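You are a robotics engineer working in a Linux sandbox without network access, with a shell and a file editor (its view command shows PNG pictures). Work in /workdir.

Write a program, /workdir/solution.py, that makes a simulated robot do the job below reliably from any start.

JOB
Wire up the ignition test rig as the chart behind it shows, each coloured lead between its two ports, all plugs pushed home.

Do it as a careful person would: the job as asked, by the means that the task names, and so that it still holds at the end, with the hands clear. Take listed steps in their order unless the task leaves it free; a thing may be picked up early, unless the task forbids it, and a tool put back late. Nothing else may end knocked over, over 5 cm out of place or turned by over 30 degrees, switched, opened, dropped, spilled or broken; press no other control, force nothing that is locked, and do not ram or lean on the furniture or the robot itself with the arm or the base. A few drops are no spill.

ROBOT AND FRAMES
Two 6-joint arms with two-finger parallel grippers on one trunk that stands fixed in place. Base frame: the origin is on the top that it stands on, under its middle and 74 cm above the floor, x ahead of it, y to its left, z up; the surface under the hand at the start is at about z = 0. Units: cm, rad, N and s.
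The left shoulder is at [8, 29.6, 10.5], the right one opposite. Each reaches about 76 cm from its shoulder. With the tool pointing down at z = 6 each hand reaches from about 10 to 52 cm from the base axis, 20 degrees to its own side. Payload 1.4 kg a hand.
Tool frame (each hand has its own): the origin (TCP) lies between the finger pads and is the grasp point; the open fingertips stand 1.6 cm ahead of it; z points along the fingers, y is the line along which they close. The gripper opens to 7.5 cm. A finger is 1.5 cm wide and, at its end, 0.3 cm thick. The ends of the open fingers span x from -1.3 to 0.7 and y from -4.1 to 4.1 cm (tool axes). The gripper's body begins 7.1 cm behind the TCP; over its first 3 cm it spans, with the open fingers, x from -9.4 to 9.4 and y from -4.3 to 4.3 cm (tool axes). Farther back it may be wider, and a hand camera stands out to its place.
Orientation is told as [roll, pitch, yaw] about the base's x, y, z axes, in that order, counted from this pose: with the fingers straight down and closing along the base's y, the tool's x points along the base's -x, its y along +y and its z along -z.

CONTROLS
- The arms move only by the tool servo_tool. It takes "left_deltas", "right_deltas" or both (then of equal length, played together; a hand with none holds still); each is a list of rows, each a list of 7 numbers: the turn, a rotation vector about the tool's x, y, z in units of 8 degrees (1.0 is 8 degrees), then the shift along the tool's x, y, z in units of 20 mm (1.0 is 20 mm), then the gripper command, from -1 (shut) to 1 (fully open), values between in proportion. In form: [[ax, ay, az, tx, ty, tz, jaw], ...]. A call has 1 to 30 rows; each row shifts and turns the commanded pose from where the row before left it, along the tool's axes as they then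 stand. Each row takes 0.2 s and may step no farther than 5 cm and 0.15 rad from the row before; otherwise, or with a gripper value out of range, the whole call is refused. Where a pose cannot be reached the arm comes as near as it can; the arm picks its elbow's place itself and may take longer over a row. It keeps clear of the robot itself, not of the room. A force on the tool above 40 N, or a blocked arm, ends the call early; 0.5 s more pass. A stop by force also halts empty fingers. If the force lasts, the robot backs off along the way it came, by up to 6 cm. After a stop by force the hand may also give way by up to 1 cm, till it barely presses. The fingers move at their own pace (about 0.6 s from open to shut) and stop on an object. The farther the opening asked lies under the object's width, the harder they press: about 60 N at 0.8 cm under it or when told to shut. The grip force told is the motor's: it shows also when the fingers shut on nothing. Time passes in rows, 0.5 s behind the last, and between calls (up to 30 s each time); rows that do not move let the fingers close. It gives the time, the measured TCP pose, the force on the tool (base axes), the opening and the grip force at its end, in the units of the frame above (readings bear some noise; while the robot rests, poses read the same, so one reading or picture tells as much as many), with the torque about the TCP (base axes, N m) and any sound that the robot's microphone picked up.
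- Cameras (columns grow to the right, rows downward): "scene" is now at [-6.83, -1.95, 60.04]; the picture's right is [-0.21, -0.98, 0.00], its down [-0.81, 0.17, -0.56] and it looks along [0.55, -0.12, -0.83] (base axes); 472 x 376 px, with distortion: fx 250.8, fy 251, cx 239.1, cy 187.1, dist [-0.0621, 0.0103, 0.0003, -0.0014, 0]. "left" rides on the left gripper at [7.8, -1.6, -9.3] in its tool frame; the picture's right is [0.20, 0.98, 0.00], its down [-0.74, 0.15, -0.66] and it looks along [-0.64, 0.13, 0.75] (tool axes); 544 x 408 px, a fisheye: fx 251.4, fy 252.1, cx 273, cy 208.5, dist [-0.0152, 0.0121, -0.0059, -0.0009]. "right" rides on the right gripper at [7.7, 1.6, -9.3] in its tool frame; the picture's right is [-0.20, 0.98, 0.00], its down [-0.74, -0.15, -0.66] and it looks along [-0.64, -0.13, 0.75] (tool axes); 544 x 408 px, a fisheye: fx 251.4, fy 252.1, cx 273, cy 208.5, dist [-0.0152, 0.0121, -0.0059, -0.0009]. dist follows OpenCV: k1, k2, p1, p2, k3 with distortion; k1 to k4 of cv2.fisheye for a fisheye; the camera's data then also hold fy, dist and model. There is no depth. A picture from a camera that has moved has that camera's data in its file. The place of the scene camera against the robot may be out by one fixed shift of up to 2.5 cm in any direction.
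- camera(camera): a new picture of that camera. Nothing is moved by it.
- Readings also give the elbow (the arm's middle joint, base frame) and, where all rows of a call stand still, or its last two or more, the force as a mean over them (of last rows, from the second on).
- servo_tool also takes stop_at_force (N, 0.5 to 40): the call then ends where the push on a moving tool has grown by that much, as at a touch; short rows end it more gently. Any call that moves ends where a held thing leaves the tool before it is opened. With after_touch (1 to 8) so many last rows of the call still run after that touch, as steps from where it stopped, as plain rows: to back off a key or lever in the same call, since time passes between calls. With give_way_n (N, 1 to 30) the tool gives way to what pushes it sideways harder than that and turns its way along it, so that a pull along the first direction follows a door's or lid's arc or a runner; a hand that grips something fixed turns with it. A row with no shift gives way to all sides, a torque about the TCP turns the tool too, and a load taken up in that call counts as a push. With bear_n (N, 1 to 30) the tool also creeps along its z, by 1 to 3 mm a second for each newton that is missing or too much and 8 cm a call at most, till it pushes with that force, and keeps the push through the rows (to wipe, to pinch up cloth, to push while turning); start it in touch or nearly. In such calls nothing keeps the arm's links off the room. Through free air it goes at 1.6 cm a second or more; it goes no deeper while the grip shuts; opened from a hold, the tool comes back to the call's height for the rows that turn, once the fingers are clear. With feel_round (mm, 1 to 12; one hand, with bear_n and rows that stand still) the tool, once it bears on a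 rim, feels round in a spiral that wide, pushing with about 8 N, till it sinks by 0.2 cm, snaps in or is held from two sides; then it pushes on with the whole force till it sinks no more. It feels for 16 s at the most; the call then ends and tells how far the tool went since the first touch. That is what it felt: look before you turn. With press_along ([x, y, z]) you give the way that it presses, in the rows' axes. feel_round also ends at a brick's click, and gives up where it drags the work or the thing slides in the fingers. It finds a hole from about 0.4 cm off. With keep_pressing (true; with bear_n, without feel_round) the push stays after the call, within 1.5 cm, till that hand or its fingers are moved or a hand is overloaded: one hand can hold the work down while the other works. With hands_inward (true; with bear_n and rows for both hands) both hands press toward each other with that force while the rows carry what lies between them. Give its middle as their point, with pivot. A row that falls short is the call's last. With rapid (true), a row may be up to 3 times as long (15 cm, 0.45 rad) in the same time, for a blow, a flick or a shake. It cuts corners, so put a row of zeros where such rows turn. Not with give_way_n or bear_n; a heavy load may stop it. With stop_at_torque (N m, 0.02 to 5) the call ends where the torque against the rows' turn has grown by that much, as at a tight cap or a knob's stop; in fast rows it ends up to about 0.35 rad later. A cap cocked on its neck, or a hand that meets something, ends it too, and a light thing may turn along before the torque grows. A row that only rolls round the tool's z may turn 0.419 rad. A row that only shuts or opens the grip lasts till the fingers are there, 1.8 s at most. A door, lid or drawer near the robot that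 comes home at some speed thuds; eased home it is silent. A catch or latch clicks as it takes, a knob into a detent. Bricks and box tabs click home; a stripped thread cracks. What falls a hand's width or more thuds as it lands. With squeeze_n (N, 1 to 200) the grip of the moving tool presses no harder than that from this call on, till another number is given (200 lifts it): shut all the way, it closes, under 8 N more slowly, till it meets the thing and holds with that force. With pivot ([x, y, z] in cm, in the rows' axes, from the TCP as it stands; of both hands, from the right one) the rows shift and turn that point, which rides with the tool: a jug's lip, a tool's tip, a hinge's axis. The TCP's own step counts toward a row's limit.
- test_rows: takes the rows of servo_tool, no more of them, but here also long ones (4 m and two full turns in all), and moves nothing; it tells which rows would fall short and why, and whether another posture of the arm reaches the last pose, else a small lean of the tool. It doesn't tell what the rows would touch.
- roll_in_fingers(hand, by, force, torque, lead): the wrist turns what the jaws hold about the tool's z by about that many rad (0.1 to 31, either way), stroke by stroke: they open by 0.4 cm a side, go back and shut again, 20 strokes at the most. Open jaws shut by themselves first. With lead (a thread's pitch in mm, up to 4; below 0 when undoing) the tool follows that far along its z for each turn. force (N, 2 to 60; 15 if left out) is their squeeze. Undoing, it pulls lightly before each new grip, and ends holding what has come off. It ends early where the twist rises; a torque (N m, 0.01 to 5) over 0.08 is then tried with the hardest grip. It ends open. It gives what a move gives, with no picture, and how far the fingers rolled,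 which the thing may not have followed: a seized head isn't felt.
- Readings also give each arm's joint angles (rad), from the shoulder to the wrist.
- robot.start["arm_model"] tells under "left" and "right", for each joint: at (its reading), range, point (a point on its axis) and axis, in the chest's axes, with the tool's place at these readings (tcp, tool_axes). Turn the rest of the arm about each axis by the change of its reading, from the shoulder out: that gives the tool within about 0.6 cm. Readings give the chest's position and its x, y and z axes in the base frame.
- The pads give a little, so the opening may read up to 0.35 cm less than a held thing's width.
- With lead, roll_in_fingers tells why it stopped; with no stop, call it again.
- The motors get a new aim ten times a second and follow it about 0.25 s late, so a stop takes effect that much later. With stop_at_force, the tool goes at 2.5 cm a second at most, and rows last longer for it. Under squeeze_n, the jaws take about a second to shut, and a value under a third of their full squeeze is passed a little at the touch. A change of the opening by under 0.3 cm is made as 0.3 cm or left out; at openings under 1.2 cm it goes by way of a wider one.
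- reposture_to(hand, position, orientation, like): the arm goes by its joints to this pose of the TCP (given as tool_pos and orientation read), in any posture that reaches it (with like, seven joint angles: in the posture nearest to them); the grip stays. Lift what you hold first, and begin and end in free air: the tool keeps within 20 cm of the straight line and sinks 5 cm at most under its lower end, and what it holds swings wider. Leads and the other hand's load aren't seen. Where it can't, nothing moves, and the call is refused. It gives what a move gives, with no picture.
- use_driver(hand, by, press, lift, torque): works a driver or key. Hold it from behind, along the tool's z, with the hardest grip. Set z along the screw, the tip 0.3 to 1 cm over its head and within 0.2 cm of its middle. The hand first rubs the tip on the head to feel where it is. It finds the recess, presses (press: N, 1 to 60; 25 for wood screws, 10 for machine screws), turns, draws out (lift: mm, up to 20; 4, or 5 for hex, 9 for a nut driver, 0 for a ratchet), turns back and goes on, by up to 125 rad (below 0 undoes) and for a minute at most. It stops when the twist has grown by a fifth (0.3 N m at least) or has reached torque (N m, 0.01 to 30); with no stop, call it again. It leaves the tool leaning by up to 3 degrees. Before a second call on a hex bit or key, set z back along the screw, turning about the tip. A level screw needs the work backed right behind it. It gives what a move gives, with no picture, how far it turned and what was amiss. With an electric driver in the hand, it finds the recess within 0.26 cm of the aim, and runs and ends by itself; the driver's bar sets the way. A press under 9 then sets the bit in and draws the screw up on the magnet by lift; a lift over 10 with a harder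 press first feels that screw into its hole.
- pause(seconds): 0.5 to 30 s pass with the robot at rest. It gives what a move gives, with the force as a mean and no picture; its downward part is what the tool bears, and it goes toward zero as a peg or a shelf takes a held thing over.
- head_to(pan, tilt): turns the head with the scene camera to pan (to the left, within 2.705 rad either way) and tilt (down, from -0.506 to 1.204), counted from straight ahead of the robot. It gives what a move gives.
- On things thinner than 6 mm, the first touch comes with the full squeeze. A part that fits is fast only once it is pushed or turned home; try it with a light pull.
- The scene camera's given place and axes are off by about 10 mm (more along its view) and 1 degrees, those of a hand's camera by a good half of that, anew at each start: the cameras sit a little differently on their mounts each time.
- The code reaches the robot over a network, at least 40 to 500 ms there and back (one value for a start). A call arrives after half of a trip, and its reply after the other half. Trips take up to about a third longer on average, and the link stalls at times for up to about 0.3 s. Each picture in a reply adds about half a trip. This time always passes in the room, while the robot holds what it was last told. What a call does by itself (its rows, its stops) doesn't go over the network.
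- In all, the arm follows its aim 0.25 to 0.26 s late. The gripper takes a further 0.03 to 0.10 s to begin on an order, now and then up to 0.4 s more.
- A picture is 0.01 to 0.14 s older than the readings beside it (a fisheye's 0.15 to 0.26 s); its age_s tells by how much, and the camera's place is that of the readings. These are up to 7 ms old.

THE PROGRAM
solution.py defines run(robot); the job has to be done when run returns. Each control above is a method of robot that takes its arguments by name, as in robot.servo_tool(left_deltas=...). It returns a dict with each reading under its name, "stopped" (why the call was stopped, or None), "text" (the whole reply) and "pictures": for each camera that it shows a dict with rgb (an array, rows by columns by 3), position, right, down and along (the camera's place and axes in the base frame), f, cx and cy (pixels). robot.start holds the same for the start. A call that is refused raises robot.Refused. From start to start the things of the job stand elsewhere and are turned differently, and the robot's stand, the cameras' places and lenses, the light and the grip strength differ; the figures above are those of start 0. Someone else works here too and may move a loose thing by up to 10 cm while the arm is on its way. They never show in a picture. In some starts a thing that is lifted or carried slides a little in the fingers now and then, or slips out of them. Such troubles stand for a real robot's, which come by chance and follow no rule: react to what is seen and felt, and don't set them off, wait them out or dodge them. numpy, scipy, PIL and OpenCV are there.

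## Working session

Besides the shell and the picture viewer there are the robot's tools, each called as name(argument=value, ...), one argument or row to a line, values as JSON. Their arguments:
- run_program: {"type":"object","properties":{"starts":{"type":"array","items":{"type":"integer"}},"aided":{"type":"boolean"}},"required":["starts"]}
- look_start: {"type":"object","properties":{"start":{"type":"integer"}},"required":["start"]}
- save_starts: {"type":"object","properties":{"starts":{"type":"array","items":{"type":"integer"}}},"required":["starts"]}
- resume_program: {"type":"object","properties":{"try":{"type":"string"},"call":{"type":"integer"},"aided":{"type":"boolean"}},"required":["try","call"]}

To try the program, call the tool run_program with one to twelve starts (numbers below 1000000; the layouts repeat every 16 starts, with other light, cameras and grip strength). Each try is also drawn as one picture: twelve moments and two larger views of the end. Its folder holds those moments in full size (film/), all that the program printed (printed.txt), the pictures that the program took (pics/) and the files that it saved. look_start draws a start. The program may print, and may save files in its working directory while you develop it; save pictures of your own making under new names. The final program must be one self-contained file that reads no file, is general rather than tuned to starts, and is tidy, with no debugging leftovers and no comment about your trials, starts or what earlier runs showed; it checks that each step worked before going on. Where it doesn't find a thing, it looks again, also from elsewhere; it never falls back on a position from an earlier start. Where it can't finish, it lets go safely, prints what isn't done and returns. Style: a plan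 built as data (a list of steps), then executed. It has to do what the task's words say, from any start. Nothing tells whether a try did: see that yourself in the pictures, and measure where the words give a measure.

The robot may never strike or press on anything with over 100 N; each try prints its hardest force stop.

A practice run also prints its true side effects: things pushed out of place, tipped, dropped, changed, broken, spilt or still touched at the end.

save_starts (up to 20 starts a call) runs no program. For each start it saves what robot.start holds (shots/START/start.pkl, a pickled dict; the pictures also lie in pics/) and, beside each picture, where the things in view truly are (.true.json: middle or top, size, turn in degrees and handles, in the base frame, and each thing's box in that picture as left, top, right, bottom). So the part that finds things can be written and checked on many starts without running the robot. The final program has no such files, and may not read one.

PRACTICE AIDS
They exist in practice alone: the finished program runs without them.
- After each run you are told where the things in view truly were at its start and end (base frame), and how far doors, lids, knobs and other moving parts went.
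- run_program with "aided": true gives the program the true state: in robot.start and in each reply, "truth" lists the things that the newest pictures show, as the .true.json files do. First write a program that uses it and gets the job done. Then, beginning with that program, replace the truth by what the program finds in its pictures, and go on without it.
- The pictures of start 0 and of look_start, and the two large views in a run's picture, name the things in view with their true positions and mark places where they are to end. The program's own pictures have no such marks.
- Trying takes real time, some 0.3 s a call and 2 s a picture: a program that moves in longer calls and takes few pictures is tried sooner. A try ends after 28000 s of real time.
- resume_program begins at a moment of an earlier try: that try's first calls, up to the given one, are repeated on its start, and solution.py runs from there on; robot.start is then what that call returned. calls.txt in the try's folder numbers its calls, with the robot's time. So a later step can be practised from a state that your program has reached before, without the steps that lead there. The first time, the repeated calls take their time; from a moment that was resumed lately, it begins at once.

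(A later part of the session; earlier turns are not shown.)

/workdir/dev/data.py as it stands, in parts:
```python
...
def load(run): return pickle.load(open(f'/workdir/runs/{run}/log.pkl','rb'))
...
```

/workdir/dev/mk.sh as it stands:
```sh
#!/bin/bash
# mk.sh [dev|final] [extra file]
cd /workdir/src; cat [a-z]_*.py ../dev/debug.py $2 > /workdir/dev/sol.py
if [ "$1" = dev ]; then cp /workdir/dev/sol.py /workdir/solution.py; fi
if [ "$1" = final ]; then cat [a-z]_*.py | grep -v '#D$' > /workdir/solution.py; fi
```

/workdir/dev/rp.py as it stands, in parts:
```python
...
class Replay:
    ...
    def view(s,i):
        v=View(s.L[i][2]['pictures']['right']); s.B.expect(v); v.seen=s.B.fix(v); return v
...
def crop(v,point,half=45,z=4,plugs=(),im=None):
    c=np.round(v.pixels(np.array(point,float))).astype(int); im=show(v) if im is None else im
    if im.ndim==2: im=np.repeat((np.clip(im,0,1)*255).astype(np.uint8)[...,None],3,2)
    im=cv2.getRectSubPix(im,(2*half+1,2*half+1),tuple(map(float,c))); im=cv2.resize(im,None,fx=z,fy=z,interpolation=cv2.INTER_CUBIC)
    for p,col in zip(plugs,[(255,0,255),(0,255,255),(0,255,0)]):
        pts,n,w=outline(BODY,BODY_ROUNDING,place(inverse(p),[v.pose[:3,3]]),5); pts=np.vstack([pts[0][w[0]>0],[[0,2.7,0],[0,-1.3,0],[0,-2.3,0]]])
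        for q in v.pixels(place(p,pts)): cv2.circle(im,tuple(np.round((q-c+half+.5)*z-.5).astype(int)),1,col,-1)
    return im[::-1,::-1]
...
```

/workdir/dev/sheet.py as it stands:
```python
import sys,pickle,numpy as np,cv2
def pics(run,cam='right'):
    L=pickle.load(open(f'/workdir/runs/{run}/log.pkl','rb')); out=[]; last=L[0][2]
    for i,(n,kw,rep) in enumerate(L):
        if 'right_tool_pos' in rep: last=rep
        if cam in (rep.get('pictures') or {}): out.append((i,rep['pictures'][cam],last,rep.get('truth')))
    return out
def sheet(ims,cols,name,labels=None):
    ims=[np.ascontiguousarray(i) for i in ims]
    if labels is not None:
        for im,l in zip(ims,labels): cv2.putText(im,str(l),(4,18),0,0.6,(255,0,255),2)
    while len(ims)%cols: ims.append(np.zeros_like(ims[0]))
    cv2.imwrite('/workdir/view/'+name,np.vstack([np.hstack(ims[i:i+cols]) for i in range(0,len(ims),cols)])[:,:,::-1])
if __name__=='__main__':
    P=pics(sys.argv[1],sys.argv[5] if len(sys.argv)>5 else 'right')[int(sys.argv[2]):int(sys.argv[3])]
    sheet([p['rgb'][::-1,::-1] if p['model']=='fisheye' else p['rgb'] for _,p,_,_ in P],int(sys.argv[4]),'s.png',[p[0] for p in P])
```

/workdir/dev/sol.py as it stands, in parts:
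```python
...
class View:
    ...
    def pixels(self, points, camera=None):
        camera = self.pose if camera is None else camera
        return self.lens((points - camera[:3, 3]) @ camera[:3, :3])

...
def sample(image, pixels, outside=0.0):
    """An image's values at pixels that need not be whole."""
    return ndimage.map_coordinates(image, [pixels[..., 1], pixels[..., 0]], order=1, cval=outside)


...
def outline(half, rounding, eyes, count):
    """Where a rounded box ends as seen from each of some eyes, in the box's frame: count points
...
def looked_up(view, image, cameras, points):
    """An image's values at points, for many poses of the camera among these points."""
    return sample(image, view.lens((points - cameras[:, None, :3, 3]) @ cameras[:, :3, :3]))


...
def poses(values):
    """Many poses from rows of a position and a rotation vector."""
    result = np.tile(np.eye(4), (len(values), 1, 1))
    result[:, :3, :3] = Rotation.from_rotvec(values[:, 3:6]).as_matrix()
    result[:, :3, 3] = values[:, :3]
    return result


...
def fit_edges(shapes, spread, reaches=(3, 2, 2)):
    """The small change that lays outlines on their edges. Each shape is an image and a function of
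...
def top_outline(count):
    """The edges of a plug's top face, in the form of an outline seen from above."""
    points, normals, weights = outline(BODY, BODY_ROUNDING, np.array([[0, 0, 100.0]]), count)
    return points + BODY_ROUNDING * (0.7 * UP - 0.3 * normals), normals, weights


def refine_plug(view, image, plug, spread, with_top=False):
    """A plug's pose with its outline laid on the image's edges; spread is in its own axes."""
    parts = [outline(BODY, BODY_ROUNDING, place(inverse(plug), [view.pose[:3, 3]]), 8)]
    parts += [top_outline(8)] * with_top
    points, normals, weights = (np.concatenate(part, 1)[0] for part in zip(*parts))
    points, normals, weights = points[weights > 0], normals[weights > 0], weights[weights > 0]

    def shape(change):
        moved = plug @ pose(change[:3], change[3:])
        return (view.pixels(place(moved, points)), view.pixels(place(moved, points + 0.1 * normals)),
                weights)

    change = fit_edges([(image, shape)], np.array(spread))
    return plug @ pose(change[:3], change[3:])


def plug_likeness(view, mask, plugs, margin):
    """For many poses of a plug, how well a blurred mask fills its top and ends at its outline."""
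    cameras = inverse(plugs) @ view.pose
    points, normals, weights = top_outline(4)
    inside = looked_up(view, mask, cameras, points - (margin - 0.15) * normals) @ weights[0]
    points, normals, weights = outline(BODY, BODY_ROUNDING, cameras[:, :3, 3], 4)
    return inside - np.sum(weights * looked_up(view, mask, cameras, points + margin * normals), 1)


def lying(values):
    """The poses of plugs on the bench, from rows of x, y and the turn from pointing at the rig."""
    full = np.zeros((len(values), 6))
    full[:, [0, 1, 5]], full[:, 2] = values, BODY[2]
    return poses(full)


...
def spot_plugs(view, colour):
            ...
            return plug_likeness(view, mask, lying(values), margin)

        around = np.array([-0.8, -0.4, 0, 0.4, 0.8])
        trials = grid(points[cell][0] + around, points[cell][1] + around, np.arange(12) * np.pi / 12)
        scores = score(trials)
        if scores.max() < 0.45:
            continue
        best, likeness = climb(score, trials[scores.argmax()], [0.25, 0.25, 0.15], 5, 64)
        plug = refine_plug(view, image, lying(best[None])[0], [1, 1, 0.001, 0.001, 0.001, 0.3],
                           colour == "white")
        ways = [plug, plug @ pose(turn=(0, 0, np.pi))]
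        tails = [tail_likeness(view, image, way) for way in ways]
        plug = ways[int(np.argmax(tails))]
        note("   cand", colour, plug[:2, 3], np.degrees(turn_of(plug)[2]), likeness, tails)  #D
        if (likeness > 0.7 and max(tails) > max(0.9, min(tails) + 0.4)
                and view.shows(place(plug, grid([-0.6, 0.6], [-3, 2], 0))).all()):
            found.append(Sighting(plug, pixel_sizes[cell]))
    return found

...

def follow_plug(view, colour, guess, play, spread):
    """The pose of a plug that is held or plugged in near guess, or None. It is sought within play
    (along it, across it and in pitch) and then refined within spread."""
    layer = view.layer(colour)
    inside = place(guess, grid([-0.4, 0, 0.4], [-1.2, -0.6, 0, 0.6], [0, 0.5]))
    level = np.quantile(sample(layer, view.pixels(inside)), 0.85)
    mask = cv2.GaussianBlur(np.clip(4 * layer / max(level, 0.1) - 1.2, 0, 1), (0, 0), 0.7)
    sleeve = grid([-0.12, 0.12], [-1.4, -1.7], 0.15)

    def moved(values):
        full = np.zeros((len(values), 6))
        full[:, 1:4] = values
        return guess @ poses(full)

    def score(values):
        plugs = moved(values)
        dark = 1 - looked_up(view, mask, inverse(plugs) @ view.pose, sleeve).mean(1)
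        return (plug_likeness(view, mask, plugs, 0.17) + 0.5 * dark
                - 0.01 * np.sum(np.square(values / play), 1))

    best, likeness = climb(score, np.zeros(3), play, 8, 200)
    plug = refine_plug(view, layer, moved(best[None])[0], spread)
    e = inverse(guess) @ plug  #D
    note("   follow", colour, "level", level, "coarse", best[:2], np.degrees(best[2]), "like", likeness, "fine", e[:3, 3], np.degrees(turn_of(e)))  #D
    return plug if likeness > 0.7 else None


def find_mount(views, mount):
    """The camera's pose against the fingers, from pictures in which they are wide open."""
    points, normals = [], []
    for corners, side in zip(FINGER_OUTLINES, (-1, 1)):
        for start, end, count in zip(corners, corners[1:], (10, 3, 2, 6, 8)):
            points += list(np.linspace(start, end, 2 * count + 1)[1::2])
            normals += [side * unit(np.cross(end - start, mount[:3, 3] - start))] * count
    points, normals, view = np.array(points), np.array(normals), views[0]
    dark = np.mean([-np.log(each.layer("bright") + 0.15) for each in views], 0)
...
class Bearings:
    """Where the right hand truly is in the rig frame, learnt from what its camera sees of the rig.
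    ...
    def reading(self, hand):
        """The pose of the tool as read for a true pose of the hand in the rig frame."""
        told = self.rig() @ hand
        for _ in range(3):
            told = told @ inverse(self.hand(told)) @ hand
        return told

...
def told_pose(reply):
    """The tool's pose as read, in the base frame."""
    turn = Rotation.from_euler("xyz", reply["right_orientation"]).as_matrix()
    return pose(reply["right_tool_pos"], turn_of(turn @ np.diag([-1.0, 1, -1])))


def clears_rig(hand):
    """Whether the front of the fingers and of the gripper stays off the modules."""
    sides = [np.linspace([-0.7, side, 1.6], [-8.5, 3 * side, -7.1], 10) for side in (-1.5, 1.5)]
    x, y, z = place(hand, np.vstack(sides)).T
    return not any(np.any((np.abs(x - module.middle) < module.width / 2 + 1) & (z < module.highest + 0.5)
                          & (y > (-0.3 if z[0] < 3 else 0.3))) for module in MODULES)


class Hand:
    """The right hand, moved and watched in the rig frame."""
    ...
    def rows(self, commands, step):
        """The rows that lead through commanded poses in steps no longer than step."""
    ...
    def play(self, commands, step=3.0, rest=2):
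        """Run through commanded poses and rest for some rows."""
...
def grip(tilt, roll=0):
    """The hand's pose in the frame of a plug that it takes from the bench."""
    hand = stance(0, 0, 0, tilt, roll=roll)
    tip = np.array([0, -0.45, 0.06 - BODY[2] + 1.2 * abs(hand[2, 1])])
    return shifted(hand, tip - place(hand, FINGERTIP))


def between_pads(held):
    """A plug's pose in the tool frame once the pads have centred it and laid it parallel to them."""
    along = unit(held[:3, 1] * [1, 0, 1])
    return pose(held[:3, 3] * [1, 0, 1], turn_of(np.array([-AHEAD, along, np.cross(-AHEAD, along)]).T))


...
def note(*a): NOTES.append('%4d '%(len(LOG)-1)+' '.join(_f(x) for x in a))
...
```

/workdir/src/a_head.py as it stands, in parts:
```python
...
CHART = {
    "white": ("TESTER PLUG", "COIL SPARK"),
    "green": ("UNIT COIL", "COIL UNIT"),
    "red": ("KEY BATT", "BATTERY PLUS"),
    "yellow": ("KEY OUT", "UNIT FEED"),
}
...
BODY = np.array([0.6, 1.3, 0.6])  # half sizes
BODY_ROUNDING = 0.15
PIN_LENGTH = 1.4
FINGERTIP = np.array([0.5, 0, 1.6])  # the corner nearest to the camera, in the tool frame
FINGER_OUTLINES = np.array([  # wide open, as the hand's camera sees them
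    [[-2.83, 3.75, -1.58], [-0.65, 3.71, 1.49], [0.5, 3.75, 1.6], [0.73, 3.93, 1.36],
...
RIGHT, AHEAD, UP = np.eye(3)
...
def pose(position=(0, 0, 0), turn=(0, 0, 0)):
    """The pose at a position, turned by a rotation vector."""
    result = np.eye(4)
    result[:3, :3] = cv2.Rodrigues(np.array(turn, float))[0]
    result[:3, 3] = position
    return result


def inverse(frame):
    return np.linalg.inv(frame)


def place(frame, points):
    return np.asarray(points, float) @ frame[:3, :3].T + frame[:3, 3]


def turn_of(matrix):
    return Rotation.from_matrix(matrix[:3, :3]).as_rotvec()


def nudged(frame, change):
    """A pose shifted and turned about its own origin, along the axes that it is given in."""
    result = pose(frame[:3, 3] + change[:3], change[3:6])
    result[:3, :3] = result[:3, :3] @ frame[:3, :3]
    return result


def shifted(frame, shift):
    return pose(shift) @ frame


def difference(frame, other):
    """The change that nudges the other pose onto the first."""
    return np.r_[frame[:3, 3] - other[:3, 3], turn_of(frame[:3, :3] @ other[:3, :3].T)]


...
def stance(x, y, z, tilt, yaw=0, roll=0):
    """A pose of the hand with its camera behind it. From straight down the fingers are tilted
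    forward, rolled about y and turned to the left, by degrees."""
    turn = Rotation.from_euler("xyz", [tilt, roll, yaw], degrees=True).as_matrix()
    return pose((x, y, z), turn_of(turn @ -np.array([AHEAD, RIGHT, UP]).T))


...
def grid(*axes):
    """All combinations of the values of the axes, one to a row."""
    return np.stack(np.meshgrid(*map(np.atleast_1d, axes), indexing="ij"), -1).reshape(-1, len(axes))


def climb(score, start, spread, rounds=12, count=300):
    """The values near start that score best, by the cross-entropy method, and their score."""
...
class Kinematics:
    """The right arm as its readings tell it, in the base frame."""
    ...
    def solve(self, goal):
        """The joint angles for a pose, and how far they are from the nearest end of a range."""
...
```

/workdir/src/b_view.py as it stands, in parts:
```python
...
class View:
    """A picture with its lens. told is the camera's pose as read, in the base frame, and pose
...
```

```bash
cd /workdir; for r in 013_start0 013_start8; do echo == $r; grep -E 'INSPECT|TROUBLE|STOP|PICK|LAY|skip|probe 0.00 0.00' runs/$r/notes.txt | cut -c1-200 | awk '{printf "%s | ", $0} /INSPECT/{print ""}' | tr -s ' ' | cut -c1-420; done
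```

```text
== 013_start0
 30 INSPECT white TESTER PLUG None | 
 35 PICK white [13.82 -8.34] 12.22 grip 40 0 | 42 probe 0.00 0.00 | 63 INSPECT white TESTER PLUG -0.01 | 
 66 INSPECT white COIL SPARK None | 
 66 lookout skip (30, -10, 12, 5) | 71 PICK white [29.40 -4.96] 0.56 grip 40 0 | 78 probe 0.00 0.00 | 99 INSPECT white COIL SPARK -0.03 | 
 102 INSPECT green UNIT COIL None | 
 107 PICK green [0.06 -13.12] -3.57 grip 40 0 | 115 probe 0.00 0.00 | 128 probe 0.00 0.00 | 151 INSPECT green UNIT COIL 0.01 | 
 151 TROUBLE the port is out of reach | 151 TROUBLE the port is out of reach | 151 TROUBLE the port is out of reach | 151 TROUBLE the port is out of reach | 154 INSPECT red KEY BATT None | 
 159 PICK red [-28.28 -8.39] -13.34 grip 40 0 | 169 probe 0.00 0.00 | 180 probe 0.00 0.00 | 273 TROUBLE the pin does not find the port | 275 LAY -27.00 -6.00 40.00 | 283 INSPECT red KEY BATT None | 
 288 PICK red [-26.90 -5.47] -7.75 grip 40 0 | 297 probe 0.00 0.00 | 321 INSPECT red KEY BATT 0.02 | 
 324 INSPECT red BATTERY PLUS None | 
 329 PICK red [-10.43 -11.12] -38.50 grip 40 0 | 343 probe 0.00 0.00 | 369 INSPECT red BATTERY PLUS 0.02 | 
 372 INSPECT yellow KEY OUT None | 
 385 PICK yellow [-36.63 -4.26] 16.02 grip 40 20 | 394 TROUBLE the plug cannot be put in as it is held | 396 LAY -31.00 -6.00 40.00 | 404 INSPECT yellow KEY OUT None | 
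 418 PICK yellow [-32.38 -2.62] -0.73 grip 40 0 | 422 STOP ["right hand out of reach, approached as far as the arm can: row 1 (row 1: the arm would meet the robot's body; short by 0.3 cm and 0.0 rad)"] | 422 TROUBLE the arm was stopped | 427 INSPECT yellow KEY OUT None | 
 443 PICK yellow [-32.39 -2.58] -0.48 grip 40 20 | 451 probe 0.00 0.00 | 472 INSPECT yellow KEY OUT -0.01 | 
 475 INSPECT yellow UNIT FEED None | 
 480 PICK yellow [-2.18 -3.43] -1.42 grip 40 0 | 488 probe 0.00 0.00 | 510 INSPECT yellow UNIT FEED -0.08 | 
== 013_start8
 30 INSPECT white TESTER PLUG None | 
 35 PICK white [8.08 -12.56] 19.19 grip 40 0 | 42 probe 0.00 0.00 | 56 probe 0.00 0.00 | 78 INSPECT white TESTER PLUG -0.00 | 
 81 INSPECT white COIL SPARK None | 
 81 lookout skip (30, -10, 12, 5) | 86 PICK white [29.26 -3.29] 3.61 grip 40 0 | 93 probe 0.00 0.00 | 121 INSPECT white COIL SPARK -0.04 | 
 124 INSPECT green UNIT COIL None | 
 129 PICK green [3.59 -9.60] 7.13 grip 40 0 | 137 probe 0.00 0.00 | 162 INSPECT green UNIT COIL 0.03 | 
 162 TROUBLE the port is out of reach | 162 TROUBLE the port is out of reach | 162 TROUBLE the port is out of reach | 162 TROUBLE the port is out of reach | 165 INSPECT red KEY BATT None | 
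 204 PICK red [-14.92 -20.86] 24.15 grip 10 20 | 212 STOP ['stopped in row 2 (right hand): the force on the tool passed its limit at 44 N (the readings are from after the stop); the commanded pose is now the measured one'] | 212 TROUBLE the arm was stopped | 217 INSPECT red KEY BATT None | 
 256 PICK red [-14.92 -20.87] 24.07 grip 10 20 | 263 STOP ['stopped in row 3 (right hand): the force on the tool passed its limit at 42 N (the readings are from after the stop); the commanded pose is now the measured one'] | 263 TROUBLE the arm was stopped | 268 INSPECT red KEY BATT None | 
 307 PICK red [-14.93 -20.85] 23.96 grip 10 20 | 316 TROUBLE the plug cannot be put in as it is held | 318 LAY -27.00 -8.00 9.04 | 326 INSPECT red KEY BATT None | 
 329 INSPECT red BATTERY PLUS None | 
 334 PICK red [-7.02 -13.86] -43.08 grip 40 0 | 346 TROUBLE the plug has slid in the fingers | 348 LAY -16.00 -6.00 40.00 | 356 INSPECT red BATTERY PLUS None | 
 361 PICK red [-15.83 -6.43] 4.57 grip 40 0 | 370 probe 0.00 0.00 | 391 INSPECT red BATTERY PLUS 0.05 | 
 394 INSPECT yellow KEY OUT None | 
 422 TROUBLE the plug is out of reach | 425 INSPECT yellow KEY OUT None | 
 453 TROUBLE the plug is out of reach | 456 INSPECT yellow KEY OUT None | 
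 484 TROUBLE the plug is out of reach | 487 INSPECT yellow KEY OUT None | 
 490 INSPECT yellow UNIT FEED None | 
 498 PICK yellow [-7.18 -6.14] 0.38 grip 40 0 | 511 probe 0.00 0.00 | 532 INSPECT yellow UNIT FEED -0.03 | 
```

```bash
cd /workdir/dev; awk '$1>=200 && $1<=217 || $1>=307 && $1<=348' ../runs/013_start8/notes.txt | grep -v cand | cut -c1-150 | head -60; python3 - <<'E'
from rp import *
R=Replay('013_start8')
for i in list(range(204,215))+[263,264]:
    n,kw,rep=R.L[i]
    if n=='servo_tool': print(i,len(kw['right_deltas']),rep['right_tool_pos'],rep['right_wrist_force'],rep['right_joint angles'],rep['right_opening'])
E
```

```text
 204 PICK red [-14.92 -20.86] 24.15 grip 10 20
 205    look 6 [0.14 -0.00 -0.04] [-0.04 -0.26 -0.20]
 205    plug [-15.17 -20.84 0.60] [-0.00 0.00 23.74] truth [-13.88 -19.87 0.60] -21.00 90
 206       settle [0.13 0.04 -0.02] [-0.29 -0.09 0.23] trim [-0.08 0.06 0.07]
 207       settle [0.06 -0.05 0.41] [0.14 -0.18 -0.39] trim [-0.09 0.15 -0.34]
 208       settle [-0.03 -0.31 0.16] [-0.55 0.15 -0.51] trim [0.15 0.37 -0.49]
 209       settle [-0.03 -0.29 0.14] [-1.03 -0.24 -0.28] trim [0.38 0.56 -0.60]
 210       settle [-0.04 -0.29 0.10] [-0.94 -0.33 -0.24] trim [0.62 0.74 -0.69]
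 211       settle [-0.00 -0.29 0.08] [-1.00 0.21 -0.29] trim [0.73 0.87 -0.75]
 212 STOP ['stopped in row 2 (right hand): the force on the tool passed its limit at 44 N (the readings are from after the stop); the commanded pose i
 212 TROUBLE the arm was stopped
 217    look 10 [0.00 0.02 -0.26] [-0.08 -0.05 0.05]
 217 INSPECT red KEY BATT None
 307 PICK red [-14.93 -20.85] 23.96 grip 10 20
 308    look 7 [0.17 0.04 -0.07] [-0.05 -0.44 -0.23]
 308    plug [-15.14 -20.85 0.60] [-0.00 0.00 23.90] truth [-13.88 -19.87 0.60] -21.00 90
 309       settle [-0.00 -0.09 -0.10] [-0.05 -0.10 0.32] trim [0.05 0.22 0.44]
 310       settle [-0.04 -0.07 0.41] [0.00 0.04 0.05] trim [0.14 0.25 0.03]
 311       settle [-0.09 -0.23 0.22] [-0.62 0.50 -0.40] trim [0.37 0.37 -0.17]
 312       settle [-0.13 -0.31 0.11] [-1.16 0.39 -0.48] trim [0.70 0.51 -0.25]
 313       settle [-0.11 -0.32 0.10] [-1.08 0.18 -0.40] trim [1.00 0.65 -0.33]
 314       settle [-0.11 -0.36 0.07] [-0.86 0.09 -0.49] trim [1.10 0.60 -0.41]
 315       settle [-0.09 -0.34 0.07] [-1.09 0.25 -0.23] trim [1.16 0.53 -0.47]
 316 closed 1.12
 316    held 9.04 -0.71 -0.16
 316    held 9.04 -0.71 -0.16
 316    held 9.04 -0.71 -0.16
 316    held 9.04 -0.71 -0.16
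 316 TROUBLE the plug cannot be put in as it is held
 318 LAY -27.00 -8.00 9.04
 319    look 8 [0.02 -0.04 -0.23] [-0.19 -0.22 -0.07]
 320       settle [-0.12 -0.02 -0.05] [-0.05 -0.00 0.22] trim [0.24 0.08 0.51]
 326    look 10 [-0.07 -0.02 -0.29] [-0.13 -0.08 0.21]
 326 INSPECT red KEY BATT None
 329    look 15 [0.05 0.04 -0.17] [-0.00 -0.36 -0.24]
 329 INSPECT red BATTERY PLUS None
 332    look 13 [-0.00 0.09 -0.11] [0.05 -0.35 -0.06]
 334 PICK red [-7.02 -13.86] -43.08 grip 40 0
 335    look 10 [0.09 0.12 0.30] [0.42 -0.75 0.22]
 335    plug [-6.33 -13.02 0.60] [0.00 0.00 -40.99] truth [-6.02 -13.03 1.00] -88.00 90
 336       settle [-0.02 -0.02 0.04] [-0.16 0.01 -0.06] trim [0.18 0.17 0.42]
 337       settle [0.11 0.27 0.38] [0.60 -0.34 0.17] trim [-0.07 0.07 0.02]
 338       settle [0.08 0.33 0.25] [0.74 -0.37 0.13] trim [-0.35 -0.11 -0.26]
 339       settle [0.10 0.29 0.22] [1.06 -0.16 -0.10] trim [-0.61 -0.24 -0.50]
 340       settle [0.09 0.27 0.15] [0.50 0.07 -0.14] trim [-0.86 -0.36 -0.67]
 341       settle [0.07 0.26 0.12] [0.45 0.02 0.13] trim [-1.03 -0.41 -0.80]
 342       settle [0.00 0.26 0.05] [0.35 -0.57 0.01] trim [-1.02 -0.42 -0.86]
 343 closed 1.12
 343    held 40.38 -0.19 -0.46
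 346    look 14 [0.03 -0.00 -0.04] [-0.02 -0.10 0.11]
 346    follow red level 0.47 coarse [-0.21 0.25] -8.28 like 0.92 fine [0.05 -0.28 0.30] [-5.87 -0.04 0.00]
 346    plug [-15.83 -6.21 4.91] [-6.48 -0.52 -0.10] truth [-14.56 -6.00 4.90] -46.00 82
 346    held 46.25 0.17 -0.75
 346 TROUBLE the plug has slid in the fingers
 348 LAY -16.00 -6.00 40.00
204 8 [16.62, -19.19, 5.99] [-2.4, -0.8, -0.5] [0.576, -0.312, 0.0, 2.353, 1.108, 1.215, -0.654] 2.33
206 4 [16.59, -18.91, 3.24] [0.2, 0.4, 0.8] [0.585, -0.269, 0.0, 2.436, 0.981, 1.21, -0.646] 2.33
207 4 [16.5, -18.92, 1.98] [1.9, 1.1, 17.8] [0.583, -0.258, 0.0, 2.484, 0.913, 1.208, -0.635] 2.29
208 3 [16.25, -19.05, 1.71] [5.3, -0.9, 26.1] [0.581, -0.25, 0.0, 2.492, 0.911, 1.204, -0.635] 2.29
209 3 [16.26, -19.02, 1.68] [6.1, -2.4, 28.0] [0.592, -0.243, 0.0, 2.489, 0.909, 1.213, -0.627] 2.29
210 3 [16.25, -19.01, 1.65] [6.0, -3.4, 34.1] [0.592, -0.244, 0.0, 2.491, 0.908, 1.213, -0.628] 2.29
211 3 [16.28, -19.05, 1.62] [5.6, -2.8, 37.6] [0.583, -0.239, 0.0, 2.491, 0.909, 1.206, -0.639] 2.26
212 3 [16.43, -18.96, 1.98] [2.6, -0.6, 18.6] [0.581, -0.248, 0.0, 2.478, 0.92, 1.204, -0.637] 2.29
213 4 [16.27, -19.02, 3.58] [0.3, -0.6, -2.1] [0.583, -0.274, 0.0, 2.431, 1.004, 1.203, -0.639] 2.33
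214 4 [16.39, -18.93, 8.17] [1.9, 1.1, 0.4] [0.583, -0.328, 0.0, 2.278, 1.199, 1.204, -0.641] 2.33
263 3 [16.21, -18.84, 1.99] [1.6, -1.2, 18.8] [0.588, -0.258, 0.0, 2.487, 0.916, 1.201, -0.623] 2.29
264 4 [16.11, -18.91, 3.61] [0.6, -0.2, -1.4] [0.59, -0.284, 0.0, 2.436, 1.0, 1.203, -0.625] 2.33
```

```bash
cd /workdir/dev; python3 - <<'E'
from rp import *
ims=[]
for run in ('013_start0','013_start8'):
    R=Replay(run)
    # first watch after each pick, with the pose expected from the pick
    picks=[k for k,x in enumerate(R.X) if x[3] is None and x[2][2,3]<1]
    for k in picks:
        if k+1>=len(R.X) or R.X[k+1][3] is None: continue
        i0,col,plug,_=R.X[k]; v0=R.view(i0)
        j=next(j for j in range(i0,len(R.L)) if R.L[j][0]=='servo_tool' and R.L[j][2]['right_opening']<1.5)
        hand=nudged(R.B.hand(told_pose(R.L[j][2])),difference(R.hand(v0),R.B.hand(v0.told@inverse(R.B.told_mount))))
        held=between_pads(inverse(hand)@plug)
        for kk in (k+2,):
            if R.X[kk][3] is None: continue
            i=R.X[kk][0]; v=R.view(i); g=R.hand(v)@held
            ims.append(crop(v,g[:3,3],half=26,z=6,plugs=[g]))
sheet(ims[:15],5,'s1.png')
E
```

```text
(no output)
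```

View /workdir/view/s1.png

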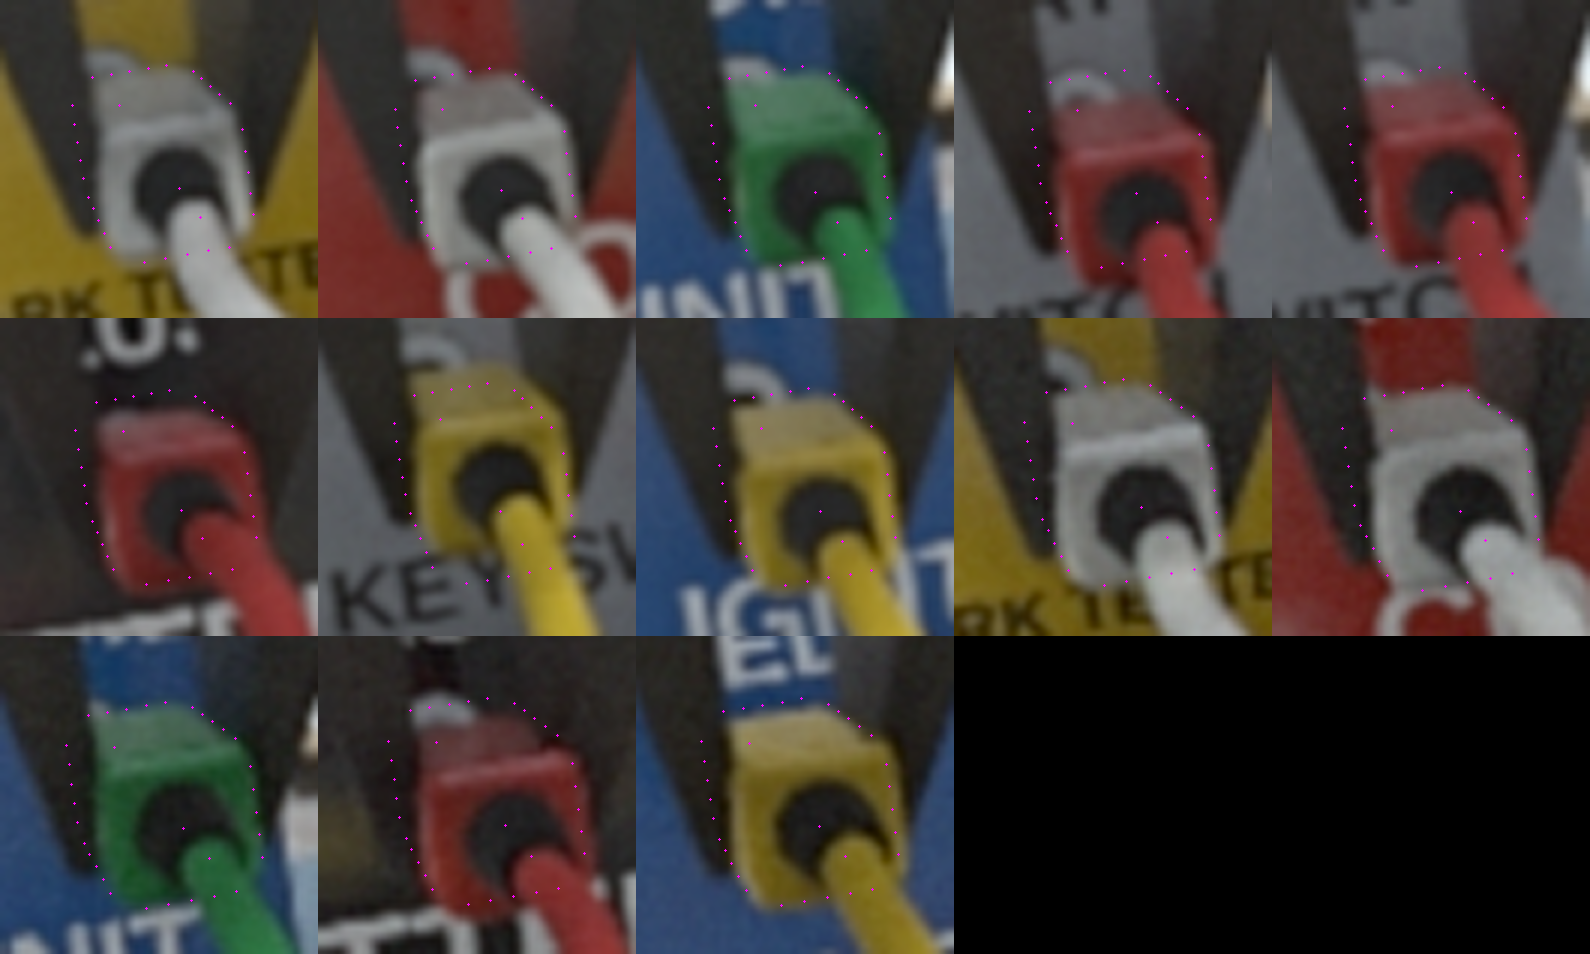

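```bash
cd /workdir/dev; cat > x2.py <<'E'
def run(robot):
    rig=pose((41.3,-15.3,0),(0,0,-np.pi/4)); st=robot.start
    B=Bearings(Kinematics(st),rig,inverse(told_pose(st))@View(st['pictures']['right']).told); H=Hand(robot,B)
    H.play([B.reading(stance(-10,-9,11,25))])
    out=[]
    def test(*goals):
        for g in goals:
            if not clears_rig(g): return 'c'
            if B.arm.solve(B.reading(g))[1]<=0.02: return 'k'
        t=robot.test_rows(right_deltas=H.rows([B.reading(g) for g in goals],400))['text']
        return 'O' if 'every row is in reach' in t else 'b' if 'body' in t else 'r'
    P=[(-36,-6,19),(-36,-5,0),(-33,-13,7),(-36,-10,30),(-38,-4,-20),(-31,-3,0),(-15,-21,24),(-10,-27,0),(37,-8,-3),(37,-7,10),(41,-5,0),(34,-20,10)]
    for x,y,a in P:
        plug=pose((x,y,0.6),(0,0,np.radians(a))); out.append(str((x,y,a)))
        for tilt in (40,25,10,-5,-20):
            row=[]
            for mis in ((-20,0,20) if x<-30 else (0,)):
                s=''
                for roll in (-30,-20,-10,0,10,20,30):
                    g=plug@pose(turn=(0,0,np.radians(mis)))@grip(tilt,roll); c=test(g)
                    if c=='O' and test(shifted(g,4.5*UP))!='O': c='l'
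                    elif c=='O' and test(shifted(g,(8.5-g[2,3])*UP))!='O': c='h'
                    s+=c
                row.append(s)
            out.append('%4d '%tilt+' '.join(row))
    for y in (-6,-10,-15,-19,-24):
      for z,tilt in ((12,5),(10,-10),(11,20),(9,35)):
        out.append('look y%d z%d t%d '%(y,z,tilt)+' '.join(''.join(test(stance(x,y,z,tilt,yaw)) for yaw in (-30,0,30)) for x in (-30,-22,-15,0,15,22,26,30)))
    open('out.txt','w').write('\n'.join(out))
E
./mk.sh dev /workdir/dev/x2.py
```

```text
(no output)
```

run_program(
  starts=[0],
  aided=true,
)

```text
start 0: the program ran to its end; ended at 318 s after 1127 calls; force stops 0; side effects: none; picture: runs/014_start0/film.png
truly, at the start (base frame, cm): red lead middle [15.0, -10.8, 0.4]; red plug middle [15.6, -1.2, 0.6], turned -58.0 degrees; red plug middle [24.1, -12.9, 0.7], turned -45.0 degrees; yellow lead middle [16.1, -11.9, 0.4]; yellow plug middle [12.3, 4.7, 0.6], turned -45.0 degrees; yellow plug middle [32.7, -15.4, 0.6], turned -46.0 degrees; green lead middle [35.4, -41.3, 0.2]; green plug middle [32.3, -24.5, 0.6], turned -47.0 degrees; green plug middle [51.9, -45.8, 0.6], turned -47.0 degrees; white lead middle [48.7, -40.1, 0.3]; white plug middle [45.3, -30.7, 0.6], turned -33.0 degrees; white plug middle [58.7, -39.5, 0.6], turned -33.0 degrees
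truly, at the end (base frame, cm): red lead middle [15.0, -10.8, 0.4]; red plug middle [15.6, -1.2, 0.6], turned -58.0 degrees; red plug middle [24.1, -12.9, 0.7], turned -45.0 degrees; yellow lead middle [16.1, -11.9, 0.4]; yellow plug middle [12.3, 4.7, 0.6], turned -45.0 degrees; yellow plug middle [32.7, -15.4, 0.6], turned -46.0 degrees; green lead middle [35.4, -41.3, 0.2]; green plug middle [32.3, -24.5, 0.6], turned -47.0 degrees; green plug middle [51.9, -45.8, 0.6], turned -47.0 degrees; white lead middle [48.7, -40.1, 0.3]; white plug middle [45.3, -30.7, 0.6], turned -33.0 degrees; white plug middle [58.7, -39.5, 0.6], turned -33.0 degrees
```

```bash
cd /workdir; cat runs/014_start0/out.txt
```

```text
(-36, -6, 19)
  40 bbbbbbb bbbOOOO bbbOOcc
  25 bbbbbOO bbOOccc bbOOccc
  10 bbccccc bbOcccc bOOOOOc
  -5 klccccc blOOccc bOOOOOh
 -20 kcccccc kkkklcc kkkkkkk
(-36, -5, 0)
  40 bbbbbbb bbbbbbb bbOOOOO
  25 bbbbbbb bbbbbOO bOOcccc
  10 kcccbOc bbccccc bbOOccc
  -5 ccccccc klccccc klhOccc
 -20 ccccccc kcccccc kkkkkkc
(-33, -13, 7)
  40 bbbbbbb bbbbbbb bbbbbbO
  25 bbbbbbO bbbbbbO bbbbbbO
  10 bbbbOOO bbbbbOO bbbbbbO
  -5 bbbOOOO bbbbbOO bbbbbbO
 -20 klhOOOO kbllOOO kbbbbhc
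(-36, -10, 30)
  40 bbbbbbO bbbbbbO bbbbbOO
  25 bbbbbOO bbbbbbO bbbbbOc
  10 bbbOOOO bbbbbcc bbbbbOO
  -5 bbbcccc bbbbOOc bbbbbOh
 -20 kklcccc kklllll bbbblkk
(-38, -4, -20)
  40 kbbbbbb bbbbbbb bbbbbbb
  25 kbbbbbb kbbbbbb bbbbccc
  10 kchOOOc klccccO bbbcccc
  -5 ccccOcc kcccccc kklcccc
 -20 ccccccc ccccccc kkkcccc
(-31, -3, 0)
  40 bbbbbbb bbOOOOO OOOOccc
  25 ccccccO ccccccc Occcccc
  10 ccccccc ccccccc ccccccc
  -5 ccccccc ccccccc ccccccc
 -20 ccccccc ccccccc ccccccc
(-15, -21, 24)
  40 bbbbbbb
  25 bbbbbbO
  10 bbbbbOO
  -5 bbbbOOO
 -20 OOOOOOh
(-10, -27, 0)
  40 kkbbbbb
  25 bbbbbbb
  10 bbbbbbb
  -5 bbbbbbO
 -20 bbbbbOO
(37, -8, -3)
  40 OOOkkkk
  25 OOlkkkk
  10 Olkkkkk
  -5 ccckkkk
 -20 ccckkkk
(37, -7, 10)
  40 OOlkkkk
  25 OOkkkkk
  10 Olkkkkk
  -5 ccccckk
 -20 ccccckk
(41, -5, 0)
  40 OOkkkkk
  25 Okkkkkk
  10 ckkkkkk
  -5 kkkkkkk
 -20 kkkkkkk
(34, -20, 10)
  40 OOOlkkk
  25 OOOlkkk
  10 OOOlkkk
  -5 OOOkkkk
 -20 OOhkkkk
look y-6 z12 t5 OOO OOO OOO OOO OOO kkk kkk kkk
look y-6 z10 t-10 OOk OOO OOO OOO kkO kkk kkk kkk
look y-6 z11 t20 OOO OOO OOO OOO OOO OOk Okk kkk
look y-6 z9 t35 OOO OOO OOO OOO OOO OOO OOk OOk
look y-10 z12 t5 OOO OOO OOO OOO OOO kkk kkk kkk
look y-10 z10 t-10 OOO OOO OOO OOO kkO kkk kkk kkk
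look y-10 z11 t20 OOO OOO OOO OOO OOO OOk OOk kkk
look y-10 z9 t35 OOO OOO OOO OOO OOO OOO OOk OOk
look y-15 z12 t5 OOO OOO OOO OOO OOO OOO kkk kkk
look y-15 z10 t-10 OOO OOO OOO OOO kOO kkO kkO kkk
look y-15 z11 t20 OOO OOO OOO OOO OOO OOO OOk Okk
look y-15 z9 t35 OOO OOO ObO OOO OOO OOO OOk OOk
look y-19 z12 t5 OOO OOO OOO OOO OOO OOO kkk kkk
look y-19 z10 t-10 OOO OOO OOO OOO OOO kkO kkO kkk
look y-19 z11 t20 OOO OOO OOO OOO OOO OOO OOk Okk
look y-19 z9 t35 bOO OOb Obb OOO OOO OOO OOk OOk
look y-24 z12 t5 OOO OOO OOO OOO OOO OOO OOO kkk
look y-24 z10 t-10 OOb OOO OOO OOO OOO kOO kkO kkO
look y-24 z11 t20 OOO OOb Obb OOO OOO OOO OOk OOk
look y-24 z9 t35 OOO OOb Obb bOO OOO OOk OOk OOk
```

```bash
cd /workdir/src; python3 - <<'E'
def sub(f,a,b):
    s=open(f).read(); assert s.count(a)==1,(f,a,s.count(a)); open(f,'w').write(s.replace(a,b))
s=open('c_plug.py').read()
i,j=s.index('def refine_plug'),s.index('def plug_likeness')
s=s[:i]+'''def plug_outline(view, plug):
    return outline(BODY, BODY_ROUNDING, place(inverse(plug), [view.pose[:3, 3]]), 8)


def sleeve_outline():
    """The upper half of the circle where the black sleeve meets the plug's body."""
    angles = np.linspace(0, np.pi, 10)
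    normals = np.stack([np.cos(angles), 0 * angles, np.sin(angles)], -1)[None]
    return SLEEVE_RADIUS * normals - BODY[1] * AHEAD, normals, np.ones((1, len(angles)))


def refine_plug(view, plug, spread, *parts):
    """A plug's pose with outlines laid on the edges of images; each part is an image followed by
    an outline. The spread of the pose is given in its own axes."""
    def shape(points, normals, weights):
        points, normals, weights = (each[weights > 0] for each in (points, normals, weights))

        def seen(change):
            moved = plug @ pose(change[:3], change[3:])
            return (*view.pixels(place(moved, [points, points + 0.1 * normals])), weights)
        return seen

    change = fit_edges([(image, shape(*lines)) for image, *lines in parts], np.array(spread))
    return plug @ pose(change[:3], change[3:])


'''+s[j:]
s=s.replace('''        plug = refine_plug(view, image, lying(best[None])[0], [1, 1, 0.001, 0.001, 0.001, 0.3],
                           colour == "white")
''','''        plug = lying(best[None])[0]
        parts = [(image, *plug_outline(view, plug))] + [(image, *top_outline(8))] * (colour == "white")
        plug = refine_plug(view, plug, [1, 1, 0.001, 0.001, 0.001, 0.3], *parts)
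''')
i,j=s.index('def follow_plug'),s.index('def find_mount')
s=s[:i]+'''def match_plug(view, colour, guess, play):
    """The rough pose of a plug within play of guess (along it, upward and in pitch), or None."""
    layer = view.layer(colour)
    inside = place(guess, grid([-0.4, 0, 0.4], [-1.2, -0.6, 0, 0.6], [0, 0.5]))
    level = np.quantile(sample(layer, view.pixels(inside)), 0.85)
    mask = cv2.GaussianBlur(np.clip(4 * layer / max(level, 0.1) - 1.2, 0, 1), (0, 0), 0.7)
    sleeve = grid([-0.12, 0.12], [-1.4, -1.7], 0.15)

    def moved(values):
        full = np.zeros((len(values), 6))
        full[:, 1:4] = values
        return guess @ poses(full)

    def score(values):
        plugs = moved(values)
        dark = 1 - looked_up(view, mask, inverse(plugs) @ view.pose, sleeve).mean(1)
        return (plug_likeness(view, mask, plugs, 0.17) + 0.5 * dark
                - 0.01 * np.sum(np.square(values / play), 1))

    best, likeness = climb(score, np.zeros(3), play, 8, 200)
    note("   match", colour, "level", level, "coarse", best[:2], np.degrees(best[2]), "like", likeness)  #D
    return moved(best[None])[0] if likeness > 0.7 else None


def find_held(view, colour, guess):
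    """The pose of the plug between the fingers, or None. One finger hides its left side."""
    plug = match_plug(view, colour, guess, [0.03, 0.2, 0.08])
    if plug is None:
        return None
    points, normals, weights = plug_outline(view, plug)
    return refine_plug(view, plug, [0.03, 0.05, 0.2, 0.05, 0.005, 0.002],
                       (view.layer(colour), points, normals, weights * (normals[..., 0] > -0.5)),
                       (-view.layer("bright"), *sleeve_outline()))


def find_plugged(view, colour, guess):
    """The pose of the plug in a port, however far it is in, or None."""
    plug = match_plug(view, colour, guess, [0.4, 0.03, 0.02])
    if plug is None:
        return None
    return refine_plug(view, plug, [0.05, 0.3, 0.03, 0.02, 0.1, 0.02],
                       (view.layer(colour), *plug_outline(view, plug)))


'''+s[j:]
open('c_plug.py','w').write(s)
sub('a_head.py','PIN_LENGTH = 1.4\n','PIN_LENGTH = 1.4\nSLEEVE_RADIUS = 0.34\n')
E
cd ../dev; ./mk.sh; cat > h1.py <<'E'
from rp import *
import sol
def samples(run):
    R=Replay(run); out=[]; held=None; rig=R.B.rig()
    for k,(i,col,plug,h) in enumerate(R.X):
        if h is None and plug[2,3]<1:
            v0=R.view(i)
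            j=next((j for j in range(i,len(R.L)) if R.L[j][0]=='servo_tool' and R.L[j][2]['right_opening']<1.5),None)
            if j is None: continue
            hand=nudged(R.B.hand(told_pose(R.L[j][2])),difference(R.hand(v0),R.B.hand(v0.told@inverse(R.B.told_mount))))
            held=between_pads(inverse(hand)@plug); pick=i
        elif h is not None and held is not None:
            v=R.view(i); g=R.hand(v)@held
            tr=[t for t in R.L[i][2]['truth'] if t['name']==col+' plug']
            t=min(tr,key=lambda t:np.linalg.norm(place(inverse(rig),t['centre'])-g[:3,3]))
            out.append((run,pick,i,col,v,g,place(inverse(rig),t['centre']),t['tilt']-90))
    return out
if __name__=='__main__':
    S=sum([samples(r) for r in sys.argv[1:]],[]); pickle.dump(S,open('/tmp/held.pkl','wb')); print(len(S))
E
python3 h1.py 013_start0 013_start8; cat > h2.py <<'E'
from rp import *
import sol
S=pickle.load(open('/tmp/held.pkl','rb'))
def ev(verbose=False):
    E=[]
    for run,pick,i,col,v,g,c,tilt in S:
        p=find_held(v,col,g)
        if p is None: print('none',run,i); continue
        e=inverse(g)@p; pitch=np.degrees(np.arcsin(p[2,1]))
        E.append([pick,list(CHART).index(col),e[0,3],e[1,3],e[2,3],np.degrees(turn_of(e)[0]),place(p,0.2*AHEAD)[2]-c[2],pitch-tilt,np.degrees(np.arcsin(g[2,1]))-tilt, place(p,2.7*AHEAD)[2]-c[2]-2.5*np.sin(np.radians(tilt))])
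    E=np.array(E); M=np.array([E[E[:,0]==k].mean(0) for k in dict.fromkeys(E[:,0])]); SD=np.array([E[E[:,0]==k].std(0) for k in dict.fromkeys(E[:,0])])
    if verbose: print('pick col | dx dy dz dpitch | zerr pitcherr guesspitcherr tiperr | sd'); print(np.c_[M,SD[:,[4,5]]])
    print(M[:,2:].mean(0),M[:,2:].std(0))
ev(True)
for r in (0.31,0.37):
    sol.SLEEVE_RADIUS=r; print('r',r); ev()
sol.SLEEVE_RADIUS=.34
for r in (0.1,0.2,0.25):
    sol.BODY_ROUNDING=r; print('round',r); ev()
E
python3 h2.py | head -50
```

```text
80
pick col | dx dy dz dpitch | zerr pitcherr guesspitcherr tiperr | sd
[[ 36.     0.    -0.    -0.01  -0.02  -0.86   0.05  -0.91  -0.06   0.01   0.01   0.28]
 [ 72.     0.     0.02  -0.02  -0.05  -0.16   0.01  -0.27  -0.11  -0.     0.01   0.61]
 [108.     1.     0.03  -0.03  -0.02  -1.38   0.06  -1.04   0.35   0.01   0.01   0.52]
 [160.     2.     0.05  -0.04  -0.2   -2.62   0.03  -1.83   0.79  -0.05   0.     0.34]
 [289.     2.     0.02  -0.02  -0.05  -2.76   0.07  -1.91   0.85  -0.02   0.     0.02]
 [332.     2.     0.06  -0.06  -0.13  -4.66   0.    -0.7    3.96  -0.03   0.01   0.49]
 [444.     3.     0.02  -0.01   0.23  -1.4    0.08  -1.77  -0.37  -0.     0.01   0.33]
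 [481.     3.     0.03  -0.03  -0.05  -0.36   0.05  -0.37  -0.01   0.03   0.01   0.49]
 [ 87.     0.     0.02  -0.03  -0.01  -0.72   0.01  -0.84  -0.12  -0.03   0.01   0.21]
 [130.     1.     0.    -0.01  -0.05  -3.89  -0.02  -4.11  -0.22  -0.2    0.09   4.2 ]
 [335.     2.     0.04  -0.03   0.25  -4.85  -0.05   2.54   7.39   0.06   0.     0.  ]
 [362.     2.     0.05  -0.05  -0.14  -2.37   0.    -1.7    0.67  -0.07   0.01   0.33]
 [499.     3.     0.06  -0.05  -0.14  -6.48  -0.09  -4.64   1.84  -0.29   0.1    4.3 ]]
[ 0.03 -0.03 -0.03 -2.5   0.01 -1.35  1.15 -0.04] [0.02 0.02 0.13 1.89 0.05 1.7  2.12 0.09]
r 0.31
[ 0.03 -0.03 -0.02 -2.96  0.02 -1.8   1.15 -0.06] [0.02 0.01 0.13 1.7  0.05 1.74 2.12 0.09]
r 0.37
[ 0.03 -0.03 -0.04 -1.93  0.01 -0.78  1.15 -0.03] [0.02 0.02 0.13 2.05 0.04 1.61 2.12 0.09]
round 0.1
[ 0.03 -0.02 -0.03 -2.79  0.01 -1.64  1.15 -0.06] [0.02 0.02 0.13 1.88 0.04 1.61 2.12 0.09]
round 0.2
[ 0.04 -0.04 -0.02 -2.16  0.02 -1.01  1.15 -0.02] [0.02 0.01 0.13 1.98 0.05 1.77 2.12 0.1 ]
round 0.25
[ 0.04 -0.04 -0.02 -2.    0.02 -0.85  1.15 -0.01] [0.02 0.02 0.13 2.43 0.06 2.24 2.12 0.13]
```

```bash
cd /workdir/dev; cat > h3.py <<'E'
from rp import *
S=pickle.load(open('/tmp/held.pkl','rb')); out=[]
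for run,pick,i,col,v,g,c,tilt in S:
    p=find_held(v,col,g); err=np.degrees(np.arcsin(p[2,1]))-tilt if p is not None else 99
    out.append((abs(err),err,run,pick,i,col,v,g,p))
out.sort(key=lambda o:-o[0]); ims=[]; ims2=[]; seen=set()
for a,err,run,pick,i,col,v,g,p in out:
    if (run,pick) in seen: continue
    seen.add((run,pick))
    im=np.ascontiguousarray(crop(v,g[:3,3],half=26,z=6,plugs=[p if p is not None else g])); cv2.putText(im,'%s %d %.1f'%(run[-2:],i,err),(3,15),0,0.6,(0,255,255),2); ims.append(im)
    L=v.layer(col); ims2.append(crop(v,g[:3,3],half=26,z=6,im=L/np.quantile(sample(L,v.pixels(place(g,grid([-.4,.4],[-1.2,0],[0,.5])))),.9)*.8))
sheet(ims[:5]+ims2[:5],5,'s1.png')
E
python3 h3.py
```

```text
(no output)
```

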